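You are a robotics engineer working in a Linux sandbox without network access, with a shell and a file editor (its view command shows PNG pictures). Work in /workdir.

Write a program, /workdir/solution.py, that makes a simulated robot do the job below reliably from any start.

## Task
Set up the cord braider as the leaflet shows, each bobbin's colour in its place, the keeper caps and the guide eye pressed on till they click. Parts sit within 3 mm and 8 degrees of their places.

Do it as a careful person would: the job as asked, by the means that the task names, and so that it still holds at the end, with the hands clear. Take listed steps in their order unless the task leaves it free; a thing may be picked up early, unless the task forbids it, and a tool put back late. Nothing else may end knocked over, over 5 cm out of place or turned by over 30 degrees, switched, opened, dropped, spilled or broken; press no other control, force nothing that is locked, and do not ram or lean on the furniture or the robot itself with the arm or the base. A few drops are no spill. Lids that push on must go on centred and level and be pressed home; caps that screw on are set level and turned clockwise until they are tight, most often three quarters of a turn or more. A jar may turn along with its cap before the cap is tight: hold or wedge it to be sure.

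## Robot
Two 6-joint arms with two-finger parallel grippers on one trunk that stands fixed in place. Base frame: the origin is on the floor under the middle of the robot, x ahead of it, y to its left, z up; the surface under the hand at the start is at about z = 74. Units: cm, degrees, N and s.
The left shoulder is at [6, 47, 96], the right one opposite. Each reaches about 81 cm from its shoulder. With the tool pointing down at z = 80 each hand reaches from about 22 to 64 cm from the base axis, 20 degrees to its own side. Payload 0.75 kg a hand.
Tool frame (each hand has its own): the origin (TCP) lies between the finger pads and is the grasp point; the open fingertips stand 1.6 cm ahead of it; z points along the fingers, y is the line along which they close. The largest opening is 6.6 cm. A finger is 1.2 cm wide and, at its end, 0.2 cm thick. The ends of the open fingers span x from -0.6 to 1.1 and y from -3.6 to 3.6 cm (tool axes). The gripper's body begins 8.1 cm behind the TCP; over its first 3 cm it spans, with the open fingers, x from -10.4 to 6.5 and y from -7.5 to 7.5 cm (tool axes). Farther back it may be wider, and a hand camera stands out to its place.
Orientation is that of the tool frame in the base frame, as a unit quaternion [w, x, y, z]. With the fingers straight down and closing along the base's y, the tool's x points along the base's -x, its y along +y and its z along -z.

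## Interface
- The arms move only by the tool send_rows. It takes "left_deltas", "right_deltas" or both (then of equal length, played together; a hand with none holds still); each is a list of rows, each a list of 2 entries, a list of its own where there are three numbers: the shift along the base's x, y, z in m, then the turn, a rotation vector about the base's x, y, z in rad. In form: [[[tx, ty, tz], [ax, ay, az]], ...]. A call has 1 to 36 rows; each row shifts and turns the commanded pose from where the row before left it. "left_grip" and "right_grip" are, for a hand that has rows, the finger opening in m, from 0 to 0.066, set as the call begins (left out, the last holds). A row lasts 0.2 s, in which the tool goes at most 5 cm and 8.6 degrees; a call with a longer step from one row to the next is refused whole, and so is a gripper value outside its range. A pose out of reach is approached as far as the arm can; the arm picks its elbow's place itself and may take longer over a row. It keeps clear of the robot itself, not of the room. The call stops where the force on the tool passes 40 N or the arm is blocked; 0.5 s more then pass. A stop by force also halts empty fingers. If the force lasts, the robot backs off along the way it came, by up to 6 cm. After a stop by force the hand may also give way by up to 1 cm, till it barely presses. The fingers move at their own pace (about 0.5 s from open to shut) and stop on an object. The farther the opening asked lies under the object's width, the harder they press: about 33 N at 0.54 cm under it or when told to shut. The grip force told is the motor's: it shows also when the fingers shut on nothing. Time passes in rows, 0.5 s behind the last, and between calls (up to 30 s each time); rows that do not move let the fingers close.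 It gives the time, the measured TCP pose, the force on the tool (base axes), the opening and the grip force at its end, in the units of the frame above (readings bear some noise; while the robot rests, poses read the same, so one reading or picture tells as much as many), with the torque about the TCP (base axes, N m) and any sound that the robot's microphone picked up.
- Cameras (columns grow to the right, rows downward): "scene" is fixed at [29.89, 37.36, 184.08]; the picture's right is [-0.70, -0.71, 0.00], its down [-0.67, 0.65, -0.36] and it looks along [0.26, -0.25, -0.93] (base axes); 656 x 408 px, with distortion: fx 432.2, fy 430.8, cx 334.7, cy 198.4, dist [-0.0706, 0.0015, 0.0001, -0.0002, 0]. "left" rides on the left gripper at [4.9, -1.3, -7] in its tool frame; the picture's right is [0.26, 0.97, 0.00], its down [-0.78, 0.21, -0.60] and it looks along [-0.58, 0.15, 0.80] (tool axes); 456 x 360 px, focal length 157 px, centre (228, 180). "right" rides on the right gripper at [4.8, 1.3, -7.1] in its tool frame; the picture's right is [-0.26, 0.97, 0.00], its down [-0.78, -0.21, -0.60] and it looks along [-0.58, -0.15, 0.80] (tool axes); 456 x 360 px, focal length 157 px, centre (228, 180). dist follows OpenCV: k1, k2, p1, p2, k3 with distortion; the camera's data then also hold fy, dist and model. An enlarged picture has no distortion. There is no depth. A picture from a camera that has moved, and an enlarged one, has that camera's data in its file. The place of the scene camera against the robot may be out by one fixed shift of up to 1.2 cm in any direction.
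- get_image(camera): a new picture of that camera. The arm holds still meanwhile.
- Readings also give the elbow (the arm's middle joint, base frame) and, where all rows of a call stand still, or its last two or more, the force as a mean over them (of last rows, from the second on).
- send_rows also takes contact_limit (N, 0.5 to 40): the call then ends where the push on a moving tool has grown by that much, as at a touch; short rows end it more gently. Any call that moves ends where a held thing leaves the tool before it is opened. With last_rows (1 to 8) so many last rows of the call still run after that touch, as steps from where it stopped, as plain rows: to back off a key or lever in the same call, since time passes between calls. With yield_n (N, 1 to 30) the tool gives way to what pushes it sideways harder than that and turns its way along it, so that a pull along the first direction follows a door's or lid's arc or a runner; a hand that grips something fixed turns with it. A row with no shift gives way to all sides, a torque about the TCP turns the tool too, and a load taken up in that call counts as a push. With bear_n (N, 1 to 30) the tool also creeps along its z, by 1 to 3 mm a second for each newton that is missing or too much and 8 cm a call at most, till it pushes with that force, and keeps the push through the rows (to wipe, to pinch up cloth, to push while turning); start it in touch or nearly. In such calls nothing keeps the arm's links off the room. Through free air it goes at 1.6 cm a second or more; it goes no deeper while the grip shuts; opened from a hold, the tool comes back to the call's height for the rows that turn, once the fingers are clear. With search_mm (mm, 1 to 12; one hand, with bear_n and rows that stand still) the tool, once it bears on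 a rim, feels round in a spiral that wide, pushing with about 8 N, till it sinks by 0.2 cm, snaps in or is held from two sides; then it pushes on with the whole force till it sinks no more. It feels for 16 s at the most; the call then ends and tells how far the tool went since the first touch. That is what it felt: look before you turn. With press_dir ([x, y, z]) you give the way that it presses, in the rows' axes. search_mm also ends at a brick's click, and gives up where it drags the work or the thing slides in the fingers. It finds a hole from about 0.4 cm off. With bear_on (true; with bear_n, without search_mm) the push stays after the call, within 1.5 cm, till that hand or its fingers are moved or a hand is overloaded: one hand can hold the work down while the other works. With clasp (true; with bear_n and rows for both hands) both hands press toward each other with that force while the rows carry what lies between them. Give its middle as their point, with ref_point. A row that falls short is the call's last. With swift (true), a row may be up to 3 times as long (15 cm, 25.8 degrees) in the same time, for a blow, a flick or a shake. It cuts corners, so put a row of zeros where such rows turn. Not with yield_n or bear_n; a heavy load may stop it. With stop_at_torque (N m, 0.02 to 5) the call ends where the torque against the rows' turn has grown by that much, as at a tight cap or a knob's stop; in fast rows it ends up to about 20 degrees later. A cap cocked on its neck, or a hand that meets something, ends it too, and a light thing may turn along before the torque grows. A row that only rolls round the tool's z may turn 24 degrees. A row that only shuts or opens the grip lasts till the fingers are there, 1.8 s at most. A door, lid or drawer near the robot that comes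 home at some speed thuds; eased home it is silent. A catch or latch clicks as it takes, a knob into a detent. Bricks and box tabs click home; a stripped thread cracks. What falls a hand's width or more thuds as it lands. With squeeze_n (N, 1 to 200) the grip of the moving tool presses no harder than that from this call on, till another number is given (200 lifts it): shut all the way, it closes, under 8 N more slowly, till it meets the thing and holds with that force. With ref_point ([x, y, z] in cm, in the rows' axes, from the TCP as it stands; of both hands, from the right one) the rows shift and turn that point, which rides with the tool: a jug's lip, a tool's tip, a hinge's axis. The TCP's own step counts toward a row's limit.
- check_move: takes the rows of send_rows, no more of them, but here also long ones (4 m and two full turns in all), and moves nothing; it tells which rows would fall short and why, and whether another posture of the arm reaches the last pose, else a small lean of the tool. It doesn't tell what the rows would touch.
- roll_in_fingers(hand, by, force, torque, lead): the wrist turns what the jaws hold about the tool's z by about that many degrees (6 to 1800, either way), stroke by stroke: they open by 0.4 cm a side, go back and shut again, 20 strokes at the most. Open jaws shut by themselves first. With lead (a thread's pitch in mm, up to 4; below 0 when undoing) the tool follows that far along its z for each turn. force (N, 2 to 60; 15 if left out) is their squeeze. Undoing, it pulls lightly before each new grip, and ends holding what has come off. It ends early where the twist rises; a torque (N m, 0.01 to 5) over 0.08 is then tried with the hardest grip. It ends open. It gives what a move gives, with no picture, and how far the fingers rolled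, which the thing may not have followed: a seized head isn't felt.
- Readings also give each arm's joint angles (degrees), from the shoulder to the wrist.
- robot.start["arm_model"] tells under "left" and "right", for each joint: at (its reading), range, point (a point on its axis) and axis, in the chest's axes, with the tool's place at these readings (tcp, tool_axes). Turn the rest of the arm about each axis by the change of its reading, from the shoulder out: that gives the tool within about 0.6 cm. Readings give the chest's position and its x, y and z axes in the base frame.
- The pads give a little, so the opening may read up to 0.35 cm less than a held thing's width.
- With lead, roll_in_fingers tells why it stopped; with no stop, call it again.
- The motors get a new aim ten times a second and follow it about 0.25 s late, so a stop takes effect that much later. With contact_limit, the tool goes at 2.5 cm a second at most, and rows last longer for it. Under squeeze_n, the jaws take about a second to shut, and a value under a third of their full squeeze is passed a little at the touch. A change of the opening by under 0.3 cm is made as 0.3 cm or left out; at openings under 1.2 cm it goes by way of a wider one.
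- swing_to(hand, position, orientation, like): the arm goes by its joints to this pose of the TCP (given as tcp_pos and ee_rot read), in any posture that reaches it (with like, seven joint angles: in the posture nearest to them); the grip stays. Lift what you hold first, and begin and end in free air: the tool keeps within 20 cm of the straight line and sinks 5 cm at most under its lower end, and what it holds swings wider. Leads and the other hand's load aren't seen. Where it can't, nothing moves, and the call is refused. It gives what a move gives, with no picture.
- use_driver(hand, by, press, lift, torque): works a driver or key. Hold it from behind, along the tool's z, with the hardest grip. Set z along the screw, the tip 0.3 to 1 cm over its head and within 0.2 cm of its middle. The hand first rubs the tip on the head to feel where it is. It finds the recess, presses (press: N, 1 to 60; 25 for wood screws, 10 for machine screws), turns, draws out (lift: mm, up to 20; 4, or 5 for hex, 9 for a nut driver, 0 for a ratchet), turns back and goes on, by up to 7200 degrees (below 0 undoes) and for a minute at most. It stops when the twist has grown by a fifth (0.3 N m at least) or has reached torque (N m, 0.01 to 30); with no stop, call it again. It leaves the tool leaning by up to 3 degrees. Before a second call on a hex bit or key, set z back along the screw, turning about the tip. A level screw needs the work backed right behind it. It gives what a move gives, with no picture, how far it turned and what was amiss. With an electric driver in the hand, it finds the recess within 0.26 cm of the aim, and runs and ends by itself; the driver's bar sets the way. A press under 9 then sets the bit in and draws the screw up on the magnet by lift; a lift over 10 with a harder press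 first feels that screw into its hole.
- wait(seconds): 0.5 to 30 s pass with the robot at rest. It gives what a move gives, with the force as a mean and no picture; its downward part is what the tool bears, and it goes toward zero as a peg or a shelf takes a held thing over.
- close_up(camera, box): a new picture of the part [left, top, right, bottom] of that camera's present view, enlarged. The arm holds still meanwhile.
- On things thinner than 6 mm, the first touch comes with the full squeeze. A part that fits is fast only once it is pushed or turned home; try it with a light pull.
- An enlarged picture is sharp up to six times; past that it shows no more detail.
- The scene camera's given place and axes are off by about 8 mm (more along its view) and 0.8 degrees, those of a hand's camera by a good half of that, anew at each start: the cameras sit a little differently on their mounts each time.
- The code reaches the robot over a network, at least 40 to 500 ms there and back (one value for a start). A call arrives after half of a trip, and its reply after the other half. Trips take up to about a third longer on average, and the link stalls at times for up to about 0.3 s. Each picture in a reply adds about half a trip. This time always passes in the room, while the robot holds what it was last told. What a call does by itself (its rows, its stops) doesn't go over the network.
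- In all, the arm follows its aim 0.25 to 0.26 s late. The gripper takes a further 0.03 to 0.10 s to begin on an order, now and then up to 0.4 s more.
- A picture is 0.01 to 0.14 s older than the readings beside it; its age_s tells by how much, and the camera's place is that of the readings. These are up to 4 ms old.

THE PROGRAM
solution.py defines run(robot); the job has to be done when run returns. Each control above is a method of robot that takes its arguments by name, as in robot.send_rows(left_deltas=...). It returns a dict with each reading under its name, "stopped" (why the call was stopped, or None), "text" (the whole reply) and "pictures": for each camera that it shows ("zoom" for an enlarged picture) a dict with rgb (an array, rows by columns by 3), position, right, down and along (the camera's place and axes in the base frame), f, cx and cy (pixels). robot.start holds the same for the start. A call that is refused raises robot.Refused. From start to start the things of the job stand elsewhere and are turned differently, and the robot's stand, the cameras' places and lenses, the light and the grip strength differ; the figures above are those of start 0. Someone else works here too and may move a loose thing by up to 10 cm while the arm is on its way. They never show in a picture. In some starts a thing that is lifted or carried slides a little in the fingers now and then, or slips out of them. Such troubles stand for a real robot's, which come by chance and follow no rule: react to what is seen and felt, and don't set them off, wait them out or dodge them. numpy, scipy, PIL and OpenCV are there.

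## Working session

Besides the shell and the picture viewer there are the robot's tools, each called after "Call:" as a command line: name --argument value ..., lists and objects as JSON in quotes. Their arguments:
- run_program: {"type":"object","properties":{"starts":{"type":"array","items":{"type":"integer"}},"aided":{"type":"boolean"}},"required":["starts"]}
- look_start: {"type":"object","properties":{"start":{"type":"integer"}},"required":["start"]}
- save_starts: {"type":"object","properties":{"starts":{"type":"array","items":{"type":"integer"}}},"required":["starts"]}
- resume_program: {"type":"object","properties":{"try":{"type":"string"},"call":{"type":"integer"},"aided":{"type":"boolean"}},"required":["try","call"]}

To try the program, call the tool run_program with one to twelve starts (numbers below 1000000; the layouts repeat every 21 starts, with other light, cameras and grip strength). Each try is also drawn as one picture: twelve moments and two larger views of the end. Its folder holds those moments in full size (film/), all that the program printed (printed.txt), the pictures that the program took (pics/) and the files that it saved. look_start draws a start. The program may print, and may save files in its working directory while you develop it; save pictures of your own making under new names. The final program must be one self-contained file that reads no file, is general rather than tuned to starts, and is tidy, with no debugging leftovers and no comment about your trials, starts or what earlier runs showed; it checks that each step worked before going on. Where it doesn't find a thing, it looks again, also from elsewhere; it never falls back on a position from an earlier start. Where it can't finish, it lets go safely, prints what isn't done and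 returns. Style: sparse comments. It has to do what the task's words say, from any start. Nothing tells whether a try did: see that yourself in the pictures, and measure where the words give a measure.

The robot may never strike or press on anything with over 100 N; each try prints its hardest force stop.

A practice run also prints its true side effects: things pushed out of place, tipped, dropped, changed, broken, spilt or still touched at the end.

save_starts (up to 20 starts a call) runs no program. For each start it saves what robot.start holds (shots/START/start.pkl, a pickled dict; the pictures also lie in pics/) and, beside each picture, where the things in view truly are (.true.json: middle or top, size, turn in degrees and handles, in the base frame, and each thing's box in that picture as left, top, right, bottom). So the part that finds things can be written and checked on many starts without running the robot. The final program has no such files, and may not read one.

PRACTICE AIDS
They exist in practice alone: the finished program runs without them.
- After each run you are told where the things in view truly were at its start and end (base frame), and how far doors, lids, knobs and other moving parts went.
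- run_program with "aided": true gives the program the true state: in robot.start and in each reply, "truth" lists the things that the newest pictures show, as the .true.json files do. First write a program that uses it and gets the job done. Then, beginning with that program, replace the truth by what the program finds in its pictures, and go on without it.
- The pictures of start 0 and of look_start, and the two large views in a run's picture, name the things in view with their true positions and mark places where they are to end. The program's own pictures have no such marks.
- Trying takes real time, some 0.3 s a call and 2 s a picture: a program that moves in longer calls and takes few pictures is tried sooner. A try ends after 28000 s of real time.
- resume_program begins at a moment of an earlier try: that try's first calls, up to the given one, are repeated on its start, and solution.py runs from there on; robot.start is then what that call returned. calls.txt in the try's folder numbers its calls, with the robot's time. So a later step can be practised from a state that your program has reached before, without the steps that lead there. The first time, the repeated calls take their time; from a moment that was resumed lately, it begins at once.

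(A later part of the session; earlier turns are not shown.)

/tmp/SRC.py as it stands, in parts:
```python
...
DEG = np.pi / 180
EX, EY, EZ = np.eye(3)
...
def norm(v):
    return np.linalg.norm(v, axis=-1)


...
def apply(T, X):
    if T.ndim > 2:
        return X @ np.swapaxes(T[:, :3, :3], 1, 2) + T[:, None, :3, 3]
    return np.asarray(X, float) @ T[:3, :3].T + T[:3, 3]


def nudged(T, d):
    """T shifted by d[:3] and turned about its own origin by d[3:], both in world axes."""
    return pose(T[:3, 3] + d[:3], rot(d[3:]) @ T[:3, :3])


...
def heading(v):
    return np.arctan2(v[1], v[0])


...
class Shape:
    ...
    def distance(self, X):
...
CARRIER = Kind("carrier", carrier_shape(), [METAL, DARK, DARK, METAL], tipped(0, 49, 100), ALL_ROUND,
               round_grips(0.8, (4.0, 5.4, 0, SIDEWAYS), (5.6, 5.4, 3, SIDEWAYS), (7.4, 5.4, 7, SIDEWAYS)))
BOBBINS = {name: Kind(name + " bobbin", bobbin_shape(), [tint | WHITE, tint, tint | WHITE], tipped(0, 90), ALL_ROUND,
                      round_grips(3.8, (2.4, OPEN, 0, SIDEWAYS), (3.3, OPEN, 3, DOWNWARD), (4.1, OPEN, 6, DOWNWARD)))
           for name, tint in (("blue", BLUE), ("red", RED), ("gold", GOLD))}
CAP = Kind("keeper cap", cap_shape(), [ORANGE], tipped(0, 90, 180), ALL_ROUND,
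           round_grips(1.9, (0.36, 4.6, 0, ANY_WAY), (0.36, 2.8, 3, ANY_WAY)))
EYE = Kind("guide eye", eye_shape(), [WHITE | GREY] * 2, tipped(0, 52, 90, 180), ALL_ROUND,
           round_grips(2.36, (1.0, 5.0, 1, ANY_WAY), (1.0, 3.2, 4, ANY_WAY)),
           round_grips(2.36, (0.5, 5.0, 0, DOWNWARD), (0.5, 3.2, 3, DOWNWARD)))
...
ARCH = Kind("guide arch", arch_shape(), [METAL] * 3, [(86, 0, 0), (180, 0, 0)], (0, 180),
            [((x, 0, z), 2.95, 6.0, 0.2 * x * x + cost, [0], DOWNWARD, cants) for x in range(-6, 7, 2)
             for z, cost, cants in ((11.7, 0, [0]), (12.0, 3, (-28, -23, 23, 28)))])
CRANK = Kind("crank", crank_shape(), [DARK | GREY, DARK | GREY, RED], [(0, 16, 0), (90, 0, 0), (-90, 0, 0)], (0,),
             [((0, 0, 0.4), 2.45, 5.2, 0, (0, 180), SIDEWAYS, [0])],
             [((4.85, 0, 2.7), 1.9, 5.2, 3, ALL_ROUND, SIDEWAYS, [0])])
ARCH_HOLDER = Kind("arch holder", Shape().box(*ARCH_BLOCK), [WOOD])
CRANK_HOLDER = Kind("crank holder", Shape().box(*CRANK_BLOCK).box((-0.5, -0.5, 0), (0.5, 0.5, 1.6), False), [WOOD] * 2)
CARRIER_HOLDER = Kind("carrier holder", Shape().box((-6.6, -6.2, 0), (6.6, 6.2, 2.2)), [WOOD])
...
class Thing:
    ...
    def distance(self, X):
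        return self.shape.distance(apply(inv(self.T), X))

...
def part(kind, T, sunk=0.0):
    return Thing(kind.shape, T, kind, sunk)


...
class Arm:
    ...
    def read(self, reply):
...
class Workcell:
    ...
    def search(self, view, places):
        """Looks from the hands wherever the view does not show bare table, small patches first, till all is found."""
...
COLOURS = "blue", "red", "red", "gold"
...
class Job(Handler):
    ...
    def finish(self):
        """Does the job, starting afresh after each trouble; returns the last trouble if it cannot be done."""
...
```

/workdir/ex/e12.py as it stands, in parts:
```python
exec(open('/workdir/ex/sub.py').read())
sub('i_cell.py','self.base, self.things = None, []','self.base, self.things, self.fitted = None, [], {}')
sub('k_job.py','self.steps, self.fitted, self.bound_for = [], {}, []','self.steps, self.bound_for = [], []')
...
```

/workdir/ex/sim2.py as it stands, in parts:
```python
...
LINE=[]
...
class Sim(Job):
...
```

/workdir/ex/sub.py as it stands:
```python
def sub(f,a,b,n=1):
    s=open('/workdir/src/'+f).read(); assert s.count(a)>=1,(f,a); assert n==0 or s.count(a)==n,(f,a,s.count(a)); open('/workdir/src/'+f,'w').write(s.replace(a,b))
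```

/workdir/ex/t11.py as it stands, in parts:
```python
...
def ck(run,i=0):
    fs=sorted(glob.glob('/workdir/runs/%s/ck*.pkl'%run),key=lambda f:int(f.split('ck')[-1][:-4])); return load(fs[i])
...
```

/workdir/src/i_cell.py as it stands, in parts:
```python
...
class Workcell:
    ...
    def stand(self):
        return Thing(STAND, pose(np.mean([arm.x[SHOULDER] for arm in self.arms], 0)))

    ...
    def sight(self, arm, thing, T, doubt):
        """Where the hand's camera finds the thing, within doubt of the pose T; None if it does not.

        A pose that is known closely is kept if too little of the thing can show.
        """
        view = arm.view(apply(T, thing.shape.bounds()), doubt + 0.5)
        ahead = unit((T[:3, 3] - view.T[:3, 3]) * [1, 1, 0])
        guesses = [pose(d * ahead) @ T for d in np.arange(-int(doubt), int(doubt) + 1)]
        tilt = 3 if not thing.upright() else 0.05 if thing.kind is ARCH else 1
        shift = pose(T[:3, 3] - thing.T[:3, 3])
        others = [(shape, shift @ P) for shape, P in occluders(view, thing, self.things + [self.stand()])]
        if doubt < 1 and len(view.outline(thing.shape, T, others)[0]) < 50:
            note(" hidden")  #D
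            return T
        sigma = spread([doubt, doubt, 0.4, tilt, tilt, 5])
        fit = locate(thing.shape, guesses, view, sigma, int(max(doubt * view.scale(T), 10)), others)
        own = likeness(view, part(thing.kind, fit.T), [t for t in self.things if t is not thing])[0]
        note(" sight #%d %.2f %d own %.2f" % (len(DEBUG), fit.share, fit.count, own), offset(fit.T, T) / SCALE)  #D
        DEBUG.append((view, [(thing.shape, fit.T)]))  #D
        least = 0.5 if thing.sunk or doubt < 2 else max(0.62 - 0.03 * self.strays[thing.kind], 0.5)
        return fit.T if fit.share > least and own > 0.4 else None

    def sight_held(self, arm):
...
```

Call:
run_program --starts '[248,249,250,251,252,253,256,257,258,259,260]'

```text
start 248: the program ran to its end; ended at 1632 s after 697 calls; force stops 0; side effects: none; picture: runs/040_start248/film.png
truly, at the start (base frame, cm): bobbin carrier middle [48.5, 19.8, 78.7], turned 139.0 degrees; red cord bobbin middle [36.8, -36.4, 76.6], turned 59.0 degrees; bobbin carrier middle [34.3, 23.6, 78.7], turned 77.0 degrees; gold cord bobbin middle [59.6, -37.1, 76.6], turned 156.0 degrees; bobbin carrier middle [54.2, 23.2, 78.7], turned -91.0 degrees; red cord bobbin middle [70.4, -23.9, 76.6], turned -22.0 degrees; bobbin carrier middle [69.8, 35.3, 78.7], turned -42.0 degrees; blue cord bobbin middle [51.8, -50.0, 76.6], turned 121.0 degrees; guide arch middle [61.5, 34.4, 81.4], turned -89.0 degrees; hand crank middle [62.7, -26.3, 78.5], turned -90.0 degrees; keeper cap middle [52.7, -29.7, 74.7], turned 152.0 degrees; keeper cap middle [34.2, -8.7, 74.7], turned 130.0 degrees; keeper cap middle [52.1, -16.5, 74.7], turned 39.0 degrees; keeper cap middle [56.5, -18.5, 74.7], turned 40.0 degrees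; ceramic guide eye middle [54.2, -34.3, 74.9], turned -85.0 degrees; crank holder middle [62.7, -25.3, 75.8], turned -90.0 degrees
truly, at the end (base frame, cm): bobbin carrier middle [49.5, 2.6, 81.8], turned -169.0 degrees; red cord bobbin middle [49.6, 11.4, 82.8], turned 158.0 degrees; bobbin carrier middle [49.5, 11.4, 81.8], turned -172.0 degrees; gold cord bobbin middle [49.5, 2.6, 82.8], turned 165.0 degrees; bobbin carrier middle [58.3, 2.6, 81.8], turned -92.0 degrees; red cord bobbin middle [58.3, 2.6, 82.8], turned -42.0 degrees; bobbin carrier middle [58.3, 11.4, 81.8], turned -52.0 degrees; blue cord bobbin middle [58.3, 11.4, 82.8], turned -130.0 degrees; guide arch middle [53.9, 7.0, 85.5], turned -90.0 degrees; hand crank middle [51.5, -9.4, 80.4], turned 180.0 degrees; keeper cap middle [49.5, 11.4, 86.2], turned 141.0 degrees; keeper cap middle [58.3, 2.6, 86.2], turned -31.0 degrees; keeper cap middle [49.5, 2.6, 86.2], turned 78.0 degrees; ceramic guide eye middle [53.9, 7.0, 92.4], turned -23.0 degrees
Setback: the guide eye is not where it was.
The braider is set up.

start 249: the program ran to its end; ended at 1324 s after 591 calls; force stops 0; side effects: none; picture: runs/040_start249/film.png
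truly, at the start (base frame, cm): bobbin carrier middle [31.5, 28.5, 78.7], turned -145.0 degrees; red cord bobbin middle [44.2, -44.3, 76.6], turned -86.0 degrees; bobbin carrier middle [30.2, 13.0, 78.7], turned -148.0 degrees; gold cord bobbin middle [32.9, -30.7, 76.6], turned 151.0 degrees; bobbin carrier middle [41.6, 36.1, 78.7], turned 70.0 degrees; red cord bobbin middle [38.3, -60.8, 76.6], turned 169.0 degrees; bobbin carrier middle [33.6, 5.2, 78.7], turned -102.0 degrees; blue cord bobbin middle [33.6, -14.3, 76.6], turned 152.0 degrees; guide arch middle [61.7, 20.5, 81.4], turned -116.0 degrees; hand crank middle [55.4, -44.2, 78.5], turned -117.0 degrees; keeper cap middle [59.6, -21.2, 74.7], turned 159.0 degrees; keeper cap middle [61.2, -30.3, 74.7], turned -164.0 degrees; keeper cap middle [44.1, -38.0, 74.7], turned 159.0 degrees; keeper cap middle [72.0, -34.3, 74.7], turned 118.0 degrees; ceramic guide eye middle [59.8, -45.0, 74.9], turned -7.0 degrees; carrier holder middle [45.2, 19.0, 75.1], turned -90.0 degrees
truly, at the end (base frame, cm): bobbin carrier middle [44.5, -3.6, 81.8], turned -108.0 degrees; red cord bobbin middle [44.5, -3.6, 82.8], turned -5.0 degrees; bobbin carrier middle [53.3, -12.4, 81.8], turned 142.0 degrees; gold cord bobbin middle [44.5, -12.5, 82.8], turned 151.0 degrees; bobbin carrier middle [53.3, -3.6, 81.8], turned 120.0 degrees; red cord bobbin middle [53.3, -12.4, 82.8], turned -161.0 degrees; bobbin carrier middle [44.5, -12.4, 81.8], turned -152.0 degrees; blue cord bobbin middle [53.3, -3.6, 82.8], turned 71.0 degrees; guide arch middle [48.9, -8.0, 85.5], turned -90.0 degrees; hand crank middle [46.5, -24.4, 80.4], turned -180.0 degrees; keeper cap middle [53.3, -12.4, 86.2], turned -163.0 degrees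; keeper cap middle [44.5, -3.6, 86.2], turned -134.0 degrees; keeper cap middle [44.5, -12.4, 86.2], turned 169.0 degrees; keeper cap middle [53.3, -3.6, 86.2], turned 140.0 degrees; ceramic guide eye middle [48.9, -8.0, 92.4], turned 72.0 degrees
Setback: the blue bobbin is not where it was.
The braider is set up.

start 250: the program ran to its end; ended at 1500 s after 624 calls; force stops 0; side effects: none; picture: runs/040_start250/film.png
truly, at the start (base frame, cm): bobbin carrier middle [57.6, 17.2, 78.7], turned 172.0 degrees; red cord bobbin middle [43.0, -40.2, 76.6], turned 43.0 degrees; bobbin carrier middle [45.9, 19.5, 78.7], turned 24.0 degrees; gold cord bobbin middle [33.6, -6.7, 76.6], turned -156.0 degrees; bobbin carrier middle [64.4, 26.2, 78.7], turned -158.0 degrees; red cord bobbin middle [47.4, -28.2, 76.6], turned 155.0 degrees; bobbin carrier middle [27.6, 4.8, 78.7], turned 178.0 degrees; blue cord bobbin middle [65.8, -18.9, 76.6], turned -54.0 degrees; guide arch middle [56.2, 34.1, 81.4], turned -92.0 degrees; hand crank middle [63.5, -35.1, 78.5], turned -57.0 degrees; keeper cap middle [46.2, -53.0, 74.7], turned -68.0 degrees; keeper cap middle [34.4, -32.8, 74.7], turned -5.0 degrees; keeper cap middle [67.6, -31.1, 74.7], turned 64.0 degrees; keeper cap middle [27.3, -36.8, 74.7], turned 107.0 degrees; ceramic guide eye middle [65.5, -29.6, 74.9], turned 71.0 degrees; carrier holder middle [45.2, 29.0, 75.1], turned -90.0 degrees
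truly, at the end (base frame, cm): bobbin carrier middle [44.5, -2.4, 81.8], turned 82.0 degrees; red cord bobbin middle [44.4, 6.4, 82.8], turned -3.0 degrees; bobbin carrier middle [53.3, 6.4, 81.8], turned 33.0 degrees; gold cord bobbin middle [44.4, -2.4, 82.8], turned 173.0 degrees; bobbin carrier middle [44.5, 6.4, 81.8], turned -109.0 degrees; red cord bobbin middle [53.2, -2.5, 82.8], turned -151.0 degrees; bobbin carrier middle [53.3, -2.4, 81.8], turned 118.0 degrees; blue cord bobbin middle [53.3, 6.5, 82.8], turned -45.0 degrees; guide arch middle [48.9, 2.0, 85.5], turned -90.0 degrees; hand crank middle [46.5, -14.4, 80.4], turned 180.0 degrees; keeper cap middle [53.3, -2.4, 86.2], turned 28.0 degrees; keeper cap middle [44.5, 6.4, 86.2], turned -65.0 degrees; keeper cap middle [44.5, -2.4, 86.2], turned 152.0 degrees; keeper cap middle [53.3, 6.4, 86.2], turned -89.0 degrees; ceramic guide eye middle [48.9, 2.0, 92.4], turned 72.0 degrees
The braider is set up.

start 251: the program ran to its end; ended at 1437 s after 640 calls; force stops 0; side effects: none; picture: runs/040_start251/film.png
truly, at the start (base frame, cm): bobbin carrier middle [73.2, 42.1, 78.7], turned -56.0 degrees; red cord bobbin middle [34.2, -25.0, 76.6], turned -76.0 degrees; bobbin carrier middle [63.0, 10.7, 78.7], turned -16.0 degrees; gold cord bobbin middle [41.2, -38.3, 76.6], turned 82.0 degrees; bobbin carrier middle [39.0, 13.5, 78.7], turned -105.0 degrees; red cord bobbin middle [51.0, -36.6, 76.6], turned -154.0 degrees; bobbin carrier middle [32.3, 36.0, 78.7], turned -6.0 degrees; blue cord bobbin middle [33.9, -3.4, 76.6], turned 36.0 degrees; guide arch middle [55.6, 33.0, 81.4], turned -89.0 degrees; hand crank middle [61.0, -28.9, 78.5], turned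 -91.0 degrees; keeper cap middle [50.3, -50.6, 74.7], turned 164.0 degrees; keeper cap middle [46.4, -19.6, 74.7], turned -106.0 degrees; keeper cap middle [52.7, -22.4, 74.7], turned 117.0 degrees; keeper cap middle [61.0, -15.6, 74.7], turned 19.0 degrees; ceramic guide eye middle [56.8, -14.9, 74.9], turned -91.0 degrees; carrier holder middle [45.2, 34.0, 75.1], turned -90.0 degrees
truly, at the end (base frame, cm): bobbin carrier middle [53.3, 11.4, 81.8], turned -104.0 degrees; red cord bobbin middle [44.5, 11.5, 82.8], turned -145.0 degrees; bobbin carrier middle [53.3, 2.6, 81.8], turned -65.0 degrees; gold cord bobbin middle [44.5, 2.6, 82.8], turned 72.0 degrees; bobbin carrier middle [44.5, 11.4, 81.8], turned -105.0 degrees; red cord bobbin middle [53.3, 2.6, 82.8], turned 155.0 degrees; bobbin carrier middle [44.5, 2.6, 81.8], turned 76.0 degrees; blue cord bobbin middle [53.2, 11.4, 82.8], turned 46.0 degrees; guide arch middle [48.9, 7.0, 85.5], turned -90.0 degrees; hand crank middle [46.5, -9.4, 80.4], turned -180.0 degrees; keeper cap middle [44.5, 2.6, 86.2], turned -176.0 degrees; keeper cap middle [53.3, 11.4, 86.2], turned 52.0 degrees; keeper cap middle [53.3, 2.6, 86.2], turned 97.0 degrees; keeper cap middle [44.5, 11.4, 86.2], turned 129.0 degrees; ceramic guide eye middle [48.9, 7.0, 92.4], turned -28.0 degrees; carrier holder middle [45.2, 34.0, 75.1], turned -90.0 degrees
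The braider is set up.

start 252: the program ran to its end; ended at 1792 s after 746 calls; force stops 0; side effects: none; picture: runs/040_start252/film.png
truly, at the start (base frame, cm): bobbin carrier middle [35.1, 13.9, 78.7], turned -79.0 degrees; red cord bobbin middle [49.1, -26.9, 76.6], turned 27.0 degrees; bobbin carrier middle [36.2, 28.6, 75.2], turned 150.0 degrees; gold cord bobbin middle [53.5, -36.1, 76.6], turned 138.0 degrees; bobbin carrier middle [63.7, 27.2, 78.7], turned 129.0 degrees; red cord bobbin middle [35.4, -31.9, 76.6], turned 72.0 degrees; bobbin carrier middle [56.3, 30.8, 78.7], turned -125.0 degrees; blue cord bobbin middle [54.9, -8.4, 76.6], turned -37.0 degrees; guide arch middle [65.6, 48.3, 81.4], turned -105.0 degrees; hand crank middle [65.7, -17.1, 78.5], turned -92.0 degrees; keeper cap middle [38.9, -17.5, 74.7], turned -159.0 degrees; keeper cap middle [59.0, -26.9, 74.7], turned 148.0 degrees; keeper cap middle [45.0, -16.9, 74.7], turned -137.0 degrees; keeper cap middle [34.6, -15.3, 74.7], turned -28.0 degrees; ceramic guide eye middle [52.4, -17.6, 74.9], turned 32.0 degrees; carrier holder middle [38.6, 42.1, 75.1], turned -78.0 degrees
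truly, at the end (base frame, cm): bobbin carrier middle [49.5, 21.4, 81.8], turned 41.0 degrees; red cord bobbin middle [49.4, 21.4, 82.8], turned -6.0 degrees; bobbin carrier middle [58.3, 12.6, 81.8], turned -1.0 degrees; gold cord bobbin middle [49.5, 12.6, 82.8], turned -64.0 degrees; red cord bobbin middle [58.3, 12.5, 82.8], turned 132.0 degrees; bobbin carrier middle [49.5, 12.6, 81.8], turned -87.0 degrees; blue cord bobbin middle [58.4, 21.4, 82.8], turned 24.0 degrees; guide arch middle [53.9, 17.0, 85.5], turned 90.0 degrees; hand crank middle [51.5, 0.6, 80.4], turned 180.0 degrees; keeper cap middle [58.3, 12.6, 86.2], turned -99.0 degrees; keeper cap middle [49.5, 12.6, 86.2], turned -94.0 degrees; keeper cap middle [49.5, 21.4, 86.2], turned -27.0 degrees; keeper cap middle [58.3, 21.4, 86.2], turned -9.0 degrees; ceramic guide eye middle [53.9, 17.0, 92.4], turned 61.0 degrees; carrier holder middle [38.6, 42.1, 75.1], turned -78.0 degrees
Setback: the gold bobbin slipped out of the fingers.
The braider is set up.

start 253: the program ran to its end; ended at 1504 s after 632 calls; force stops 0; side effects: none; picture: runs/040_start253/film.png
truly, at the start (base frame, cm): bobbin carrier middle [28.1, 22.7, 78.7], turned 159.0 degrees; red cord bobbin middle [38.1, -11.1, 76.6], turned 151.0 degrees; bobbin carrier middle [43.0, 7.2, 78.7], turned -18.0 degrees; gold cord bobbin middle [35.2, 2.7, 76.6], turned -8.0 degrees; bobbin carrier middle [55.3, 23.0, 78.7], turned 68.0 degrees; red cord bobbin middle [45.9, -20.2, 76.6], turned 108.0 degrees; bobbin carrier middle [37.8, 35.1, 78.7], turned 128.0 degrees; blue cord bobbin middle [44.5, -38.2, 76.6], turned -21.0 degrees; guide arch middle [66.6, 32.0, 81.4], turned -74.0 degrees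; hand crank middle [58.4, -26.8, 78.5], turned -69.0 degrees; keeper cap middle [58.9, -47.8, 74.7], turned 47.0 degrees; keeper cap middle [28.5, -25.5, 74.7], turned 55.0 degrees; keeper cap middle [39.2, -31.9, 74.7], turned -165.0 degrees; keeper cap middle [66.0, -23.2, 74.7], turned -91.0 degrees; ceramic guide eye middle [64.5, -10.0, 74.9], turned -73.0 degrees; carrier holder middle [50.2, 34.0, 75.1], turned -90.0 degrees
truly, at the end (base frame, cm): bobbin carrier middle [49.5, 2.6, 81.8], turned -159.0 degrees; red cord bobbin middle [49.5, 11.4, 82.8], turned -179.0 degrees; bobbin carrier middle [58.3, 11.4, 81.8], turned -42.0 degrees; gold cord bobbin middle [49.5, 2.7, 82.8], turned -19.0 degrees; bobbin carrier middle [58.3, 2.6, 81.8], turned 82.0 degrees; red cord bobbin middle [58.4, 2.7, 82.8], turned -152.0 degrees; bobbin carrier middle [49.5, 11.4, 81.8], turned 120.0 degrees; blue cord bobbin middle [58.2, 11.5, 82.8], turned 141.0 degrees; guide arch middle [53.9, 7.0, 85.5], turned -90.0 degrees; hand crank middle [51.5, -9.4, 80.4], turned 180.0 degrees; keeper cap middle [58.3, 2.6, 86.2], turned 179.0 degrees; keeper cap middle [58.3, 11.4, 86.2], turned 69.0 degrees; keeper cap middle [49.5, 11.4, 86.2], turned -155.0 degrees; keeper cap middle [49.5, 2.6, 86.2], turned -56.0 degrees; ceramic guide eye middle [53.9, 7.0, 92.4], turned 107.0 degrees
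Setback: the red bobbin is not where it was.
The braider is set up.

start 256: the program ran to its end; ended at 1378 s after 576 calls; force stops 0; side effects: none; picture: runs/040_start256/film.png
truly, at the start (base frame, cm): bobbin carrier middle [36.5, 42.0, 78.7], turned 105.0 degrees; red cord bobbin middle [63.7, -42.1, 76.6], turned 27.0 degrees; bobbin carrier middle [67.1, 35.4, 78.7], turned 65.0 degrees; gold cord bobbin middle [63.9, -24.7, 76.6], turned -148.0 degrees; bobbin carrier middle [24.8, 7.6, 78.7], turned -138.0 degrees; red cord bobbin middle [72.7, -28.1, 76.6], turned -33.0 degrees; bobbin carrier middle [32.1, 4.3, 78.7], turned -129.0 degrees; blue cord bobbin middle [33.5, -14.6, 76.6], turned 167.0 degrees; guide arch middle [56.9, 27.8, 81.4], turned -93.0 degrees; hand crank middle [52.6, -31.1, 78.5], turned -100.0 degrees; keeper cap middle [41.8, -37.9, 74.7], turned -87.0 degrees; keeper cap middle [38.6, -25.0, 74.7], turned -1.0 degrees; keeper cap middle [39.0, -20.6, 74.7], turned 136.0 degrees; keeper cap middle [41.6, -48.6, 74.7], turned 92.0 degrees; ceramic guide eye middle [43.5, -11.0, 75.9], turned 150.0 degrees; carrier holder middle [45.2, 29.0, 75.1], turned -90.0 degrees
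truly, at the end (base frame, cm): bobbin carrier middle [44.4, 6.4, 81.8], turned -45.0 degrees; red cord bobbin middle [53.3, -2.3, 82.8], turned 85.0 degrees; bobbin carrier middle [53.3, 6.4, 81.8], turned 64.0 degrees; gold cord bobbin middle [44.5, -2.5, 82.8], turned -99.0 degrees; bobbin carrier middle [53.3, -2.4, 81.8], turned 142.0 degrees; red cord bobbin middle [44.4, 6.5, 82.8], turned -4.0 degrees; bobbin carrier middle [44.5, -2.4, 81.8], turned 141.0 degrees; blue cord bobbin middle [53.2, 6.3, 82.8], turned -178.0 degrees; guide arch middle [48.9, 2.0, 85.5], turned -90.0 degrees; hand crank middle [46.5, -14.4, 80.4], turned -180.0 degrees; keeper cap middle [44.5, -2.4, 86.2], turned -89.0 degrees; keeper cap middle [44.4, 6.4, 86.2], turned -49.0 degrees; keeper cap middle [53.3, -2.4, 86.2], turned 85.0 degrees; keeper cap middle [53.3, 6.4, 86.2], turned -149.0 degrees; ceramic guide eye middle [48.9, 2.0, 92.4], turned 123.0 degrees
The braider is set up.

start 257: the program ran to its end; ended at 1815 s after 723 calls; force stops 0; side effects: none; picture: runs/040_start257/film.png
truly, at the start (base frame, cm): bobbin carrier middle [35.7, 11.7, 78.7], turned -39.0 degrees; red cord bobbin middle [39.1, -16.9, 76.6], turned 92.0 degrees; bobbin carrier middle [62.2, 17.9, 78.7], turned 103.0 degrees; gold cord bobbin middle [44.3, -23.9, 76.6], turned -87.0 degrees; bobbin carrier middle [30.7, 26.3, 78.7], turned 167.0 degrees; red cord bobbin middle [31.2, -8.0, 76.6], turned -151.0 degrees; bobbin carrier middle [27.7, 38.2, 78.7], turned -111.0 degrees; blue cord bobbin middle [64.3, 5.4, 76.6], turned -118.0 degrees; guide arch middle [62.1, 37.2, 81.4], turned -93.0 degrees; hand crank middle [63.4, -8.5, 78.5], turned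 -99.0 degrees; keeper cap middle [28.8, 0.3, 74.7], turned -166.0 degrees; keeper cap middle [38.4, -25.9, 74.7], turned 15.0 degrees; keeper cap middle [57.0, -20.4, 74.7], turned 2.0 degrees; ceramic guide eye middle [62.7, -22.2, 74.9], turned -20.0 degrees; carrier holder middle [45.2, 39.0, 75.1], turned -90.0 degrees; crank holder middle [63.6, -7.5, 75.8], turned -99.0 degrees
truly, at the end (base frame, cm): bobbin carrier middle [53.3, 16.5, 81.8], turned -88.0 degrees; red cord bobbin middle [44.5, 16.5, 82.8], turned 91.0 degrees; bobbin carrier middle [53.3, 7.6, 81.8], turned 80.0 degrees; gold cord bobbin middle [44.5, 7.6, 82.8], turned -138.0 degrees; bobbin carrier middle [44.5, 7.6, 81.8], turned -135.0 degrees; red cord bobbin middle [53.2, 7.7, 82.8], turned -144.0 degrees; bobbin carrier middle [44.5, 16.5, 81.8], turned -51.0 degrees; blue cord bobbin middle [53.3, 16.4, 82.8], turned -157.0 degrees; guide arch middle [48.9, 12.0, 85.5], turned -90.0 degrees; hand crank middle [46.5, -4.3, 80.4], turned -180.0 degrees; keeper cap middle [53.3, 16.5, 86.2], turned -125.0 degrees; keeper cap middle [53.3, 7.6, 86.2], turned 36.0 degrees; keeper cap middle [44.5, 16.5, 86.2], turned -4.0 degrees; keeper cap middle [44.5, 7.6, 86.2], turned 12.0 degrees; ceramic guide eye middle [48.9, 12.0, 92.4], turned 42.0 degrees; carrier holder middle [45.2, 39.0, 75.1], turned -90.0 degrees
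The braider is set up.

start 258: the program ran to its end; ended at 1728 s after 753 calls; force stops 0; side effects: none; picture: runs/040_start258/film.png
truly, at the start (base frame, cm): bobbin carrier middle [34.1, 26.8, 78.7], turned -5.0 degrees; red cord bobbin middle [33.7, -14.4, 76.6], turned -76.0 degrees; bobbin carrier middle [37.0, 8.2, 78.7], turned -141.0 degrees; gold cord bobbin middle [50.4, -21.1, 76.6], turned 65.0 degrees; bobbin carrier middle [30.8, 13.6, 78.7], turned 7.0 degrees; red cord bobbin middle [41.3, -14.6, 76.6], turned 171.0 degrees; bobbin carrier middle [45.0, 50.3, 78.7], turned 128.0 degrees; blue cord bobbin middle [63.6, -13.1, 76.6], turned -141.0 degrees; guide arch middle [62.2, 38.0, 81.4], turned -67.0 degrees; hand crank middle [62.8, -29.5, 78.5], turned -105.0 degrees; keeper cap middle [34.7, -6.7, 74.7], turned 106.0 degrees; keeper cap middle [24.8, -22.4, 74.7], turned -1.0 degrees; keeper cap middle [49.4, -28.2, 74.7], turned -10.0 degrees; keeper cap middle [51.5, -44.6, 74.7], turned 137.0 degrees; ceramic guide eye middle [59.1, -4.2, 74.9], turned 43.0 degrees; carrier holder middle [45.2, 34.0, 75.1], turned -90.0 degrees
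truly, at the end (base frame, cm): bobbin carrier middle [53.3, 11.4, 81.8], turned -47.0 degrees; red cord bobbin middle [44.5, 11.3, 82.8], turned -45.0 degrees; bobbin carrier middle [53.3, 2.6, 81.8], turned 172.0 degrees; gold cord bobbin middle [44.4, 2.7, 82.8], turned 64.0 degrees; bobbin carrier middle [44.5, 2.6, 81.8], turned -22.0 degrees; red cord bobbin middle [53.4, 2.6, 82.8], turned 114.0 degrees; bobbin carrier middle [44.5, 11.4, 81.8], turned -161.0 degrees; blue cord bobbin middle [53.2, 11.5, 82.8], turned -60.0 degrees; guide arch middle [48.9, 7.0, 85.5], turned -90.0 degrees; hand crank middle [46.5, -9.4, 80.4], turned -180.0 degrees; keeper cap middle [53.3, 11.4, 86.2], turned 125.0 degrees; keeper cap middle [44.5, 11.4, 86.2], turned 67.0 degrees; keeper cap middle [53.3, 2.6, 86.2], turned -59.0 degrees; keeper cap middle [44.5, 2.6, 86.2], turned 169.0 degrees; ceramic guide eye middle [48.9, 7.0, 92.4], turned 144.0 degrees
Setback: the crank slipped out of the fingers.
Setback: the crank is not where it was.
The braider is set up.

start 259: the program ran to its end; ended at 1808 s after 684 calls; force stops 0; side effects: none; picture: runs/040_start259/film.png
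truly, at the start (base frame, cm): bobbin carrier middle [29.5, 21.4, 78.7], turned 146.0 degrees; red cord bobbin middle [65.7, 2.7, 76.6], turned 10.0 degrees; bobbin carrier middle [33.1, 38.3, 78.7], turned 170.0 degrees; gold cord bobbin middle [32.3, 5.3, 76.6], turned 80.0 degrees; bobbin carrier middle [50.3, 27.0, 78.7], turned 151.0 degrees; red cord bobbin middle [65.8, -31.4, 76.6], turned 126.0 degrees; bobbin carrier middle [63.2, 23.8, 78.7], turned -141.0 degrees; blue cord bobbin middle [48.4, -35.2, 76.6], turned 7.0 degrees; guide arch middle [58.2, 41.8, 81.4], turned -91.0 degrees; hand crank middle [54.8, -22.5, 78.5], turned -87.0 degrees; keeper cap middle [61.5, -9.3, 74.7], turned 106.0 degrees; keeper cap middle [45.8, -22.5, 74.7], turned 1.0 degrees; keeper cap middle [36.7, -20.1, 74.7], turned 71.0 degrees; keeper cap middle [32.9, -5.0, 74.7], turned 17.0 degrees; ceramic guide eye middle [62.1, 8.8, 74.9], turned -9.0 degrees; crank holder middle [54.7, -21.4, 75.8], turned -87.0 degrees
truly, at the end (base frame, cm): bobbin carrier middle [53.3, 16.4, 81.8], turned 166.0 degrees; red cord bobbin middle [44.6, 16.3, 82.8], turned -9.0 degrees; bobbin carrier middle [44.5, 16.4, 81.8], turned -140.0 degrees; gold cord bobbin middle [44.5, 7.5, 82.8], turned 21.0 degrees; bobbin carrier middle [44.5, 7.6, 81.8], turned -160.0 degrees; red cord bobbin middle [53.2, 7.6, 82.8], turned 86.0 degrees; bobbin carrier middle [53.3, 7.6, 81.8], turned -172.0 degrees; blue cord bobbin middle [53.3, 16.5, 82.8], turned -75.0 degrees; guide arch middle [48.9, 12.0, 85.5], turned -90.0 degrees; hand crank middle [46.5, -4.4, 80.4], turned -180.0 degrees; keeper cap middle [44.5, 7.6, 86.2], turned 157.0 degrees; keeper cap middle [44.5, 16.4, 86.2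], turned 1.0 degrees; keeper cap middle [53.3, 7.6, 86.2], turned 121.0 degrees; keeper cap middle [53.3, 16.4, 86.2], turned 126.0 degrees; ceramic guide eye middle [48.9, 12.0, 92.4], turned -80.0 degrees; carrier holder middle [45.2, 39.0, 75.1], turned -90.0 degrees
The braider is set up.

start 260: the program ran to its end; ended at 1216 s after 538 calls; force stops 0; side effects: none; picture: runs/040_start260/film.png
truly, at the start (base frame, cm): bobbin carrier middle [53.0, 43.6, 78.7], turned 91.0 degrees; red cord bobbin middle [70.5, -31.3, 76.6], turned 120.0 degrees; bobbin carrier middle [27.6, 10.1, 78.7], turned -152.0 degrees; gold cord bobbin middle [31.2, -14.6, 76.6], turned -51.0 degrees; bobbin carrier middle [35.0, 7.4, 78.7], turned -66.0 degrees; red cord bobbin middle [42.4, -23.4, 76.6], turned -86.0 degrees; bobbin carrier middle [47.3, 15.8, 78.7], turned -112.0 degrees; blue cord bobbin middle [28.2, -7.6, 76.6], turned -157.0 degrees; guide arch middle [60.2, 27.4, 81.4], turned -112.0 degrees; hand crank middle [54.3, -31.9, 78.5], turned -106.0 degrees; keeper cap middle [67.4, -37.6, 74.7], turned -157.0 degrees; keeper cap middle [67.0, -22.8, 74.7], turned -8.0 degrees; keeper cap middle [66.4, -12.6, 74.7], turned -127.0 degrees; keeper cap middle [34.1, -22.2, 74.7], turned -172.0 degrees; ceramic guide eye middle [36.0, -25.8, 74.9], turned 157.0 degrees; crank holder middle [54.6, -30.9, 75.8], turned -106.0 degrees
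truly, at the end (base frame, cm): bobbin carrier middle [53.3, 6.4, 81.8], turned 81.0 degrees; red cord bobbin middle [44.6, 6.5, 82.8], turned -180.0 degrees; bobbin carrier middle [44.5, -2.4, 81.8], turned -119.0 degrees; gold cord bobbin middle [44.5, -2.4, 82.8], turned -110.0 degrees; bobbin carrier middle [53.3, -2.4, 81.8], turned -119.0 degrees; red cord bobbin middle [53.3, -2.4, 82.8], turned -127.0 degrees; bobbin carrier middle [44.5, 6.4, 81.8], turned -23.0 degrees; blue cord bobbin middle [53.3, 6.3, 82.8], turned -107.0 degrees; guide arch middle [48.9, 2.0, 85.5], turned -90.0 degrees; hand crank middle [46.5, -14.4, 80.4], turned 180.0 degrees; keeper cap middle [44.5, 6.4, 86.2], turned -150.0 degrees; keeper cap middle [53.3, -2.4, 86.2], turned -20.0 degrees; keeper cap middle [53.3, 6.4, 86.2], turned -127.0 degrees; keeper cap middle [44.5, -2.4, 86.2], turned 169.0 degrees; ceramic guide eye middle [48.9, 2.0, 92.4], turned 99.0 degrees
The braider is set up.
```

```bash
cd /workdir; ls runs/040_start248/film | tail -4; grep -c snap runs/040_start248/notes.txt; grep '^check' runs/040_start248/notes.txt | tr '\n' ';'; python -c "
import cv2,glob
f=sorted(glob.glob('runs/040_start248/pics/*zoom.png'))[-1]; print(f); cv2.imwrite('/tmp/m.png',cv2.imread(f))"; for s in 248 258 252; do echo == $s; grep -v '^    go\|^   creep\|^   enter\|^ base\|^   home\|^   relaxed\|^   press\|^CK' runs/040_start$s/notes.txt | grep -B5 -A6 TROUBLE | cut -c1-150; done
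```

```text
08_1217s.png
09_1364s.png
10_1443s.png
11_1632s.png
5
check carrier 1.00 0.10;check carrier 1.00 0.05;check carrier 1.00 0.08;check carrier 1.00 0.09;check blue bobbin 0.78 0.28;check red bobbin 0.78 0.79;check red bobbin 0.72 0.53;check gold bobbin 0.76 0.81;check keeper cap 1.00 0.69;check keeper cap 1.00 0.19;check keeper cap 1.00 0.69;check keeper cap 0.00 0.00;check guide arch 0.57 0.81;check guide eye 1.00 0.37;check crank 0.91 0.73;runs/040_start248/pics/734_zoom.png
== 248
 sight #100 0.80 285 own 0.97 [ 0.22  0.27  0.33  0.02  0.09 -0.03]
left guide eye [33.73 -1.22 74.33] -> [54.32  6.89 91.6 ] lean 24 t 1408.0
 sight #101 0.94 285 own 0.90 [ 0.04  0.19 -0.03  0.9   0.41 -0.04]
 sight #102 0.00 268 own 0.00 [ 0.14  0.56 -0.17 -0.04  0.01 -0.12]
LOOK 4 missing ['guide eye'] tipped [] t 1431.7
TROUBLE the guide eye is not where it was t 1431.7
LOOK 5 missing [] tipped [] t 1443.0
cost 11.3
left guide eye [26.98 -4.33 74.04] -> [54.32  6.89 91.6 ] lean 23 t 1443.0
 sight #103 0.91 277 own 0.92 [ 0.02  0.22  0.22  0.2  -0.01 -0.01]
 sight #104 0.84 275 own 0.93 [ 0.01  0.01 -0.09  0.15  0.03  0.01]
 sight #105 0.82 287 own 0.90 [-0.03 -0.02 -0.02 -0.26 -0.06 -0.04]
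== 258
 sight #109 0.80 345 own 0.88 [-0.01 -0.   -0.01  0.23 -0.04  0.16]
 at grasp [-0.01  0.01  0.1   0.17  0.08  0.07]
 gap 2.32 2.45
 held #110 0.77 323 [ 0.01 -0.01  0.01 -0.2   0.86  0.6 ] gap 2.32
  TEXT ['stopped in row 10 (right hand): the held thing left the tool; the commanded pose is now the measured one'] F [0.1, 0.3, 0.8] [-4.4, -1.7, -0.
TROUBLE the crank slipped out of the fingers t 1454.0
LOOK 1 missing [] tipped [] t 1461.6
cost 23.5
right crank [ 57.53 -21.83  74.25] -> [22.58 -5.94 74.33] lean 7 t 1461.6
 sight #111 0.88 406 own 0.83 [ 0.07  0.09 -0.02 -0.01 -1.1   0.33]
 sight #112 0.87 407 own 0.90 [-0.02 -0.02 -0.01 -0.38  0.97 -0.16]
 sight #113 0.87 404 own 0.89 [-0.   -0.05  0.   -0.06  0.03  0.24]
--
right crank [22.55 -5.83 74.18] -> [48.32 -9.98 77.95] lean 55 t 1545.1
 sight #118 0.89 263 own 0.87 [-0.05  0.11  0.12  0.28  0.21 -0.55]
 sight #119 0.72 264 own 0.44 [ 0.09  0.01  0.03 -1.17 -0.15 -1.21]
 sight #120 0.71 254 own 0.39 [-0.03 -0.05 -0.01 -0.25 -0.14  0.25]
LOOK 2 missing ['crank'] tipped [] t 1563.7
TROUBLE the crank is not where it was t 1563.7
LOOK 3 missing [] tipped [] t 1607.4
cost 23.0
right crank [22.47 -5.77 74.31] -> [48.32 -9.98 77.95] lean 55 t 1607.4
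 sight #121 0.86 274 own 0.79 [ 0.04  0.04 -0.04  0.84  0.28 -0.22]
 sight #122 0.70 257 own 0.41 [-0.01  0.   -0.   -0.24 -0.43  0.07]
 sight #123 0.68 291 own 0.44 [ 0.07 -0.07  0.05 -0.87  0.3  -0.6 ]
== 252
 sight #63 0.94 348 own 0.81 [-0.02  0.01 -0.02  0.01  0.01  0.03]
 at grasp [ 0.04 -0.01  0.04  0.13 -0.21 -0.12]
 gap 3.72 3.8
 held #64 0.92 347 [-0.05  0.01 -0.02  0.11 -0.15  0.08] gap 3.72
  TEXT ['heard: thud', 'stopped in row 7 (right hand): the held thing left the tool; the commanded pose is now the measured one'] F [0.6, 1.3, 1.1] [1
TROUBLE the gold bobbin slipped out of the fingers t 892.0
LOOK 3 missing [] tipped [('gold bobbin', array([ 50.51, -43.84,  75.85]), np.float64(-0.01))] t 899.5
LOOK 4 missing [] tipped [('gold bobbin', array([ 51.82, -38.63,  76.06]), np.float64(-0.0))] t 913.3
cost 12.9
right gold bobbin [ 51.82 -38.63  76.06] -> [48.18 11.88 80.2 ] lean 38 t 922.5
 sight #65 0.91 274 own 0.86 [-0.01  0.05 -0.06 -0.55  0.15  0.06]
 sight #66 0.89 267 own 0.81 [ 0.02 -0.01  0.01 -0.3   0.1   0.06]
```

View /tmp/m.png

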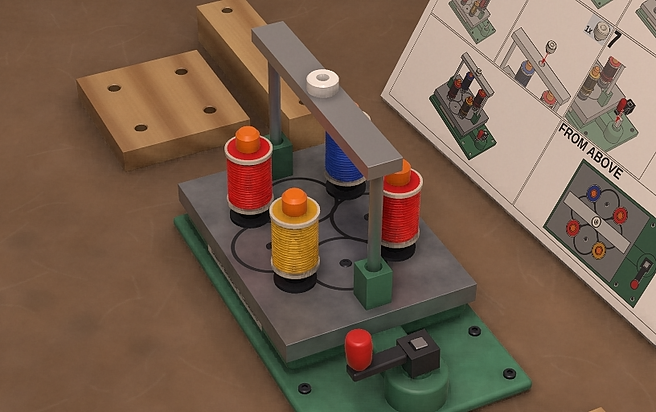

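```bash
cd /workdir; python - <<'E'
exec(open('/workdir/ex/sub.py').read())
sub('i_cell.py','''        least = 0.5 if thing.sunk or doubt < 2 else max(0.62 - 0.03 * self.strays[thing.kind], 0.5)
        return fit.T if fit.share > least and own > 0.4 else None
''','''        least = 0.5 if thing.sunk or doubt < 2 else max(0.62 - 0.03 * self.strays[thing.kind], 0.5)
        return fit.T if fit.share > least and own > (0.4 if doubt > 2 else 0.25) else None
''')
E
cat > ex/sim3.py <<'E'
# planning-only simulation on recombined layouts: python ex/sim3.py SEED...
import sys; ARGS=sys.argv[1:]; sys.argv=sys.argv[:1]
exec(open('/workdir/ex/sim2.py').read())
RUNS=sorted(d.split('/')[-1] for d in glob.glob('/workdir/runs/039_*')+glob.glob('/workdir/runs/040_*'))
def pool():
    P=collections.defaultdict(list)
    for r in RUNS:
        j=ck(r)
        for t in j.things:
            if t.kind: P[t.kind if t.kind not in BOBBINS.values() else 'bobbin'].append((t.T,j.base.T[:3,3],t.sunk))
    return P
P=pool(); SH=np.array([(6,47),(6,-47)])
def far(T): return norm(SH-T[:2,3]).min()
def layout(seed):
    rng=np.random.default_rng(seed); job=ck(RUNS[rng.integers(len(RUNS))]); B=job.base.T[:3,3]
    job.things=[t for t in job.things if t.kind in (None,CARRIER_HOLDER)]
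    for kind,holder in [(ARCH,ARCH_HOLDER),(CRANK,CRANK_HOLDER)]+[(k,None) for k in [CARRIER]*4+[BOBBINS[c] for c in COLOURS]+[CAP]*4+[EYE]]:
        src=P[kind if kind not in BOBBINS.values() else 'bobbin']; most=max(far(T) for T,_,_ in src)
        while True:
            T,B0,sunk=src[rng.integers(len(src))]; plate=kind is EYE and T[2,3]>74.7 and T[2,2]>.9
            if kind is CARRIER and 0.3<abs(T[2,2])<0.95: continue
            d=(B-B0)*[1,1,0]*(1 if plate else rng.uniform())+np.r_[rng.normal(0,0.7 if plate else 2.5,2),0]
            T=nudged(T,np.r_[d,0,0,rng.normal(0,6*DEG) if holder else rng.uniform(0,6.3)])
            new=[part(kind,T,sunk)]+([part(holder,T)] if holder else [])
            pts=np.vstack([apply(T,t.kind.points) for t in new])
            if plate: pts=pts+0.5*EZ
            if far(T)<most and T[0,3]>22 and min(t.distance(pts).min() for t in job.things+[job.stand()])>0.2 and (plate or job.base.distance(pts+2*EZ).min()>0): break
        job.things+=new
    job.__class__=Sim; job.strays=collections.Counter(); job.bound_for=[]
    for a in job.arms: a.command=a.aim
    return job
def look_at(self,*a):
    r=Job.look_at(self,*a)
    if r is None: LINE.append('NO-OBSERVER')
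    return r
Sim.look_at=look_at
PATIENCE=3
for seed in map(int,ARGS):
    t0=time.time(); LINE.clear(); job=layout(seed)
    res=job.finish()
    if res: LINE.append(str([(t.kind.name,t.T[:3,3].round(1).tolist(),round(heading(t.T[:3,0])/DEG)) for t in job.things if t.loose and t not in job.fitted.values()]))
    print('S%d'%seed,job.base.T[:2,3].round(),'%.0fs'%(time.time()-t0),res or 'OK',' '.join(LINE),flush=True)
E
export OMP_NUM_THREADS=1 OPENBLAS_NUM_THREADS=1
timeout 500 python -m cProfile -s cumtime ex/sim3.py 0 2>&1 | cut -c1-260 | head -40
```

```text
S0 [49. 12.] 231s OK |6 L:carr |5 L:carr |5 L:carr |5 L:carr |10 R:bobb>tbl L:bobb |11 R:bobb>tbl L:bobb |8 R:bobb |5 L:bobb |12 R:cap>tbl L:cap |18 R:cap>tbl L:cap |12 R:cap |9 L:cap |5 L:arch |13 R:eye>tbl L:eye |11 R:cran
         23369161 function calls (23339449 primitive calls) in 232.816 seconds

   Ordered by: cumulative time

   ncalls  tottime  percall  cumtime  percall filename:lineno(function)
    517/1    0.011    0.000  232.817  232.817 {built-in method builtins.exec}
        1    0.000    0.000  232.817  232.817 sim3.py:1(<module>)
        1    0.000    0.000  230.957  230.957 SRC.py:2012(finish)
        1    0.001    0.001  230.955  230.955 SRC.py:1997(assemble)
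      702    0.013    0.000  227.725    0.324 SRC.py:1540(costs)
      702    0.245    0.000  227.653    0.324 SRC.py:1136(handling_costs)
      321    0.082    0.000  227.167    0.708 SRC.py:1774(table)
11869/1437   15.678    0.001  222.851    0.155 SRC.py:1117(room)
     7053   76.343    0.011  189.271    0.027 SRC.py:1099(clearance)
       15    0.001    0.000  132.318    8.821 SRC.py:1874(next_route)
       30    0.001    0.000   95.713    3.190 SRC.py:1881(direct)
       90    0.001    0.000   95.700    1.063 SRC.py:1882(<genexpr>)
   133708    0.374    0.000   84.516    0.001 SRC.py:461(distance)
   133708   15.864    0.000   75.916    0.001 SRC.py:247(distance)
       15    0.002    0.000   53.520    3.568 SRC.py:1863(rescue)
  1681718   48.547    0.000   48.547    0.000 {method 'reduce' of 'numpy.ufunc' objects}
32517/29715    0.034    0.000   41.582    0.001 {built-in method builtins.any}
       15    0.001    0.000   41.537    2.769 SRC.py:2003(<genexpr>)
       15    0.001    0.000   36.578    2.439 SRC.py:1803(route)
   609433    0.736    0.000   29.266    0.000 SRC.py:31(norm)
   760018    0.463    0.000   28.709    0.000 {method 'max' of 'numpy.ndarray' objects}
   609433    9.084    0.000   28.436    0.000 _linalg.py:2623(norm)
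   760182    0.293    0.000   28.246    0.000 _methods.py:41(_amax)
       30    0.001    0.000   26.384    0.879 SRC.py:1807(table)
   275794   18.305    0.000   18.424    0.000 SRC.py:57(apply)
   140318    0.152    0.000   11.688    0.000 fromnumeric.py:2018(nonzero)
   160496    0.323    0.000   11.634    0.000 fromnumeric.py:51(_wrapfunc)
   140318   11.160    0.000   11.160    0.000 {method 'nonzero' of 'numpy.ndarray' objects}
   133265    0.557    0.000    8.201    0.000 numeric.py:680(flatnonzero)
   135384    0.296    0.000    5.314    0.000 SRC.py:53(inv)
   135384    2.555    0.000    4.992    0.000 _linalg.py:557(inv)
     7581    4.517    0.001    4.517    0.001 {method 'copy' of 'numpy.ndarray' objects}
   132563    0.143    0.000    4.315    0.000 SRC.py:458(box)
   139616    3.670    0.000    3.670    0.000 SRC.py:1101(eased)
```

```bash
cd /workdir; pgrep -af sim3; grep -n 'own > (0.4' src/i_cell.py
cat > /tmp/go.sh <<'E'
export OMP_NUM_THREADS=1 OPENBLAS_NUM_THREADS=1
cd /workdir
python ex/sim3.py $(seq 1 2 40) > /tmp/r1.txt 2>&1 &
python ex/sim3.py $(seq 2 2 40) > /tmp/r2.txt 2>&1 &
wait
echo finished
E
bash /tmp/go.sh
```

```text
231:        return fit.T if fit.share > least and own > (0.4 if doubt > 2 else 0.25) else None
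Still running in the background as job /tmp/bash_jobs.1000/7af921e59102 (pid 9107).
```

```bash
cat > /tmp/show.py <<'E'
import re,sys
seen=set(open('/tmp/seen.txt').read().split()) if len(sys.argv)<2 else set()
n=0
for f in ('/tmp/r1.txt','/tmp/r2.txt'):
    for blk in re.split(r'\n(?=S\d+ )','\n'+re.sub(r'Setback.*\n','',open(f).read())):
        if not blk.strip(): continue
        name=blk.split()[0]; n+=1
        if name in seen: continue
        seen.add(name); head,*moves=blk.split('|')
        hard=[m.strip() for m in moves if not m.split()[0].isdigit() or int(m.split()[0])>=22 or re.search('TROUBLE|rake|unblock|NO-OBS|Traceback',m)]
        print(head.strip()[:300],'|'.join(hard)[:700])
open('/tmp/seen.txt','w').write(' '.join(seen)); print(n,'done')
E
touch /tmp/seen.txt; sleep 560; python /tmp/show.py
```

```text
S1 [48. 11.] 204s no hand can bring the gold bobbin to its place 5 L:bobb 
  TROUBLE no hand can bring the gold bobbin to its place
 
  TROUBLE no hand can bring the gold bobbin to its place
 
  TROUBLE no hand can bring the gold bobbin to its place
 [('guide arch', [57.3, 34.6, 74.5], -84), ('crank', [56.0, -28.4, 75.9], -98), ('gold bobbin', [74.5, -21.1, 73.9], 170), ('keeper cap', [68.9, -34.9, 74.0], -58), ('keeper cap', [49.4, -26.9, 74.0], -69), ('keeper cap', [70.1, -21.8, 74.0], 153), ('keeper cap', [34.5, -14.7, 74.0], -28), ('guide eye', [26.0, 7.5, 74.0], 0)]
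S3 [49. 12.] 237s OK 24 R:bobb
S5 [53. 16.] 168s OK 30 R:cran>tbl L:cran
S7 [48. 11.] 227s OK rake left carrier 8.13592101023444 keeper cap [61.69  6.11] [63.5  12.88] 27 R:cran>tbl R:cran
S9 [48.  1.] 147s OK 25 R:cap
S11 [49. 21.] 173s OK 
S13 [48.  6.] 170s OK 
S15 [48. 11.] 234s OK 
S17 [55.  8.] 167s OK 23 L:carr
S2 [49. 12.] 166s OK 
S4 [55.  8.] 177s OK 24 R:cap [15: at 65,-17 lean 28 elb 39 clr 0.3]|27 R:cran>tbl R:cran
S6 [48. 11.] 206s OK 36 R:eye>tbl R:eye>tbl L:eye
S8 [55.  8.] 209s OK 36 L:carr [16: at 70,28 lean 28 elb 55 clr 0.2]
S10 [49.  2.] 218s OK 22 L:carr
S12 [50.  1.] 177s OK 
S14 [48.  2.] 166s OK 
S16 [48. -8.] 246s OK 24 L:arch
S18 [48.  6.] 239s OK 27 R:cran>tbl R:cran
18 done
```

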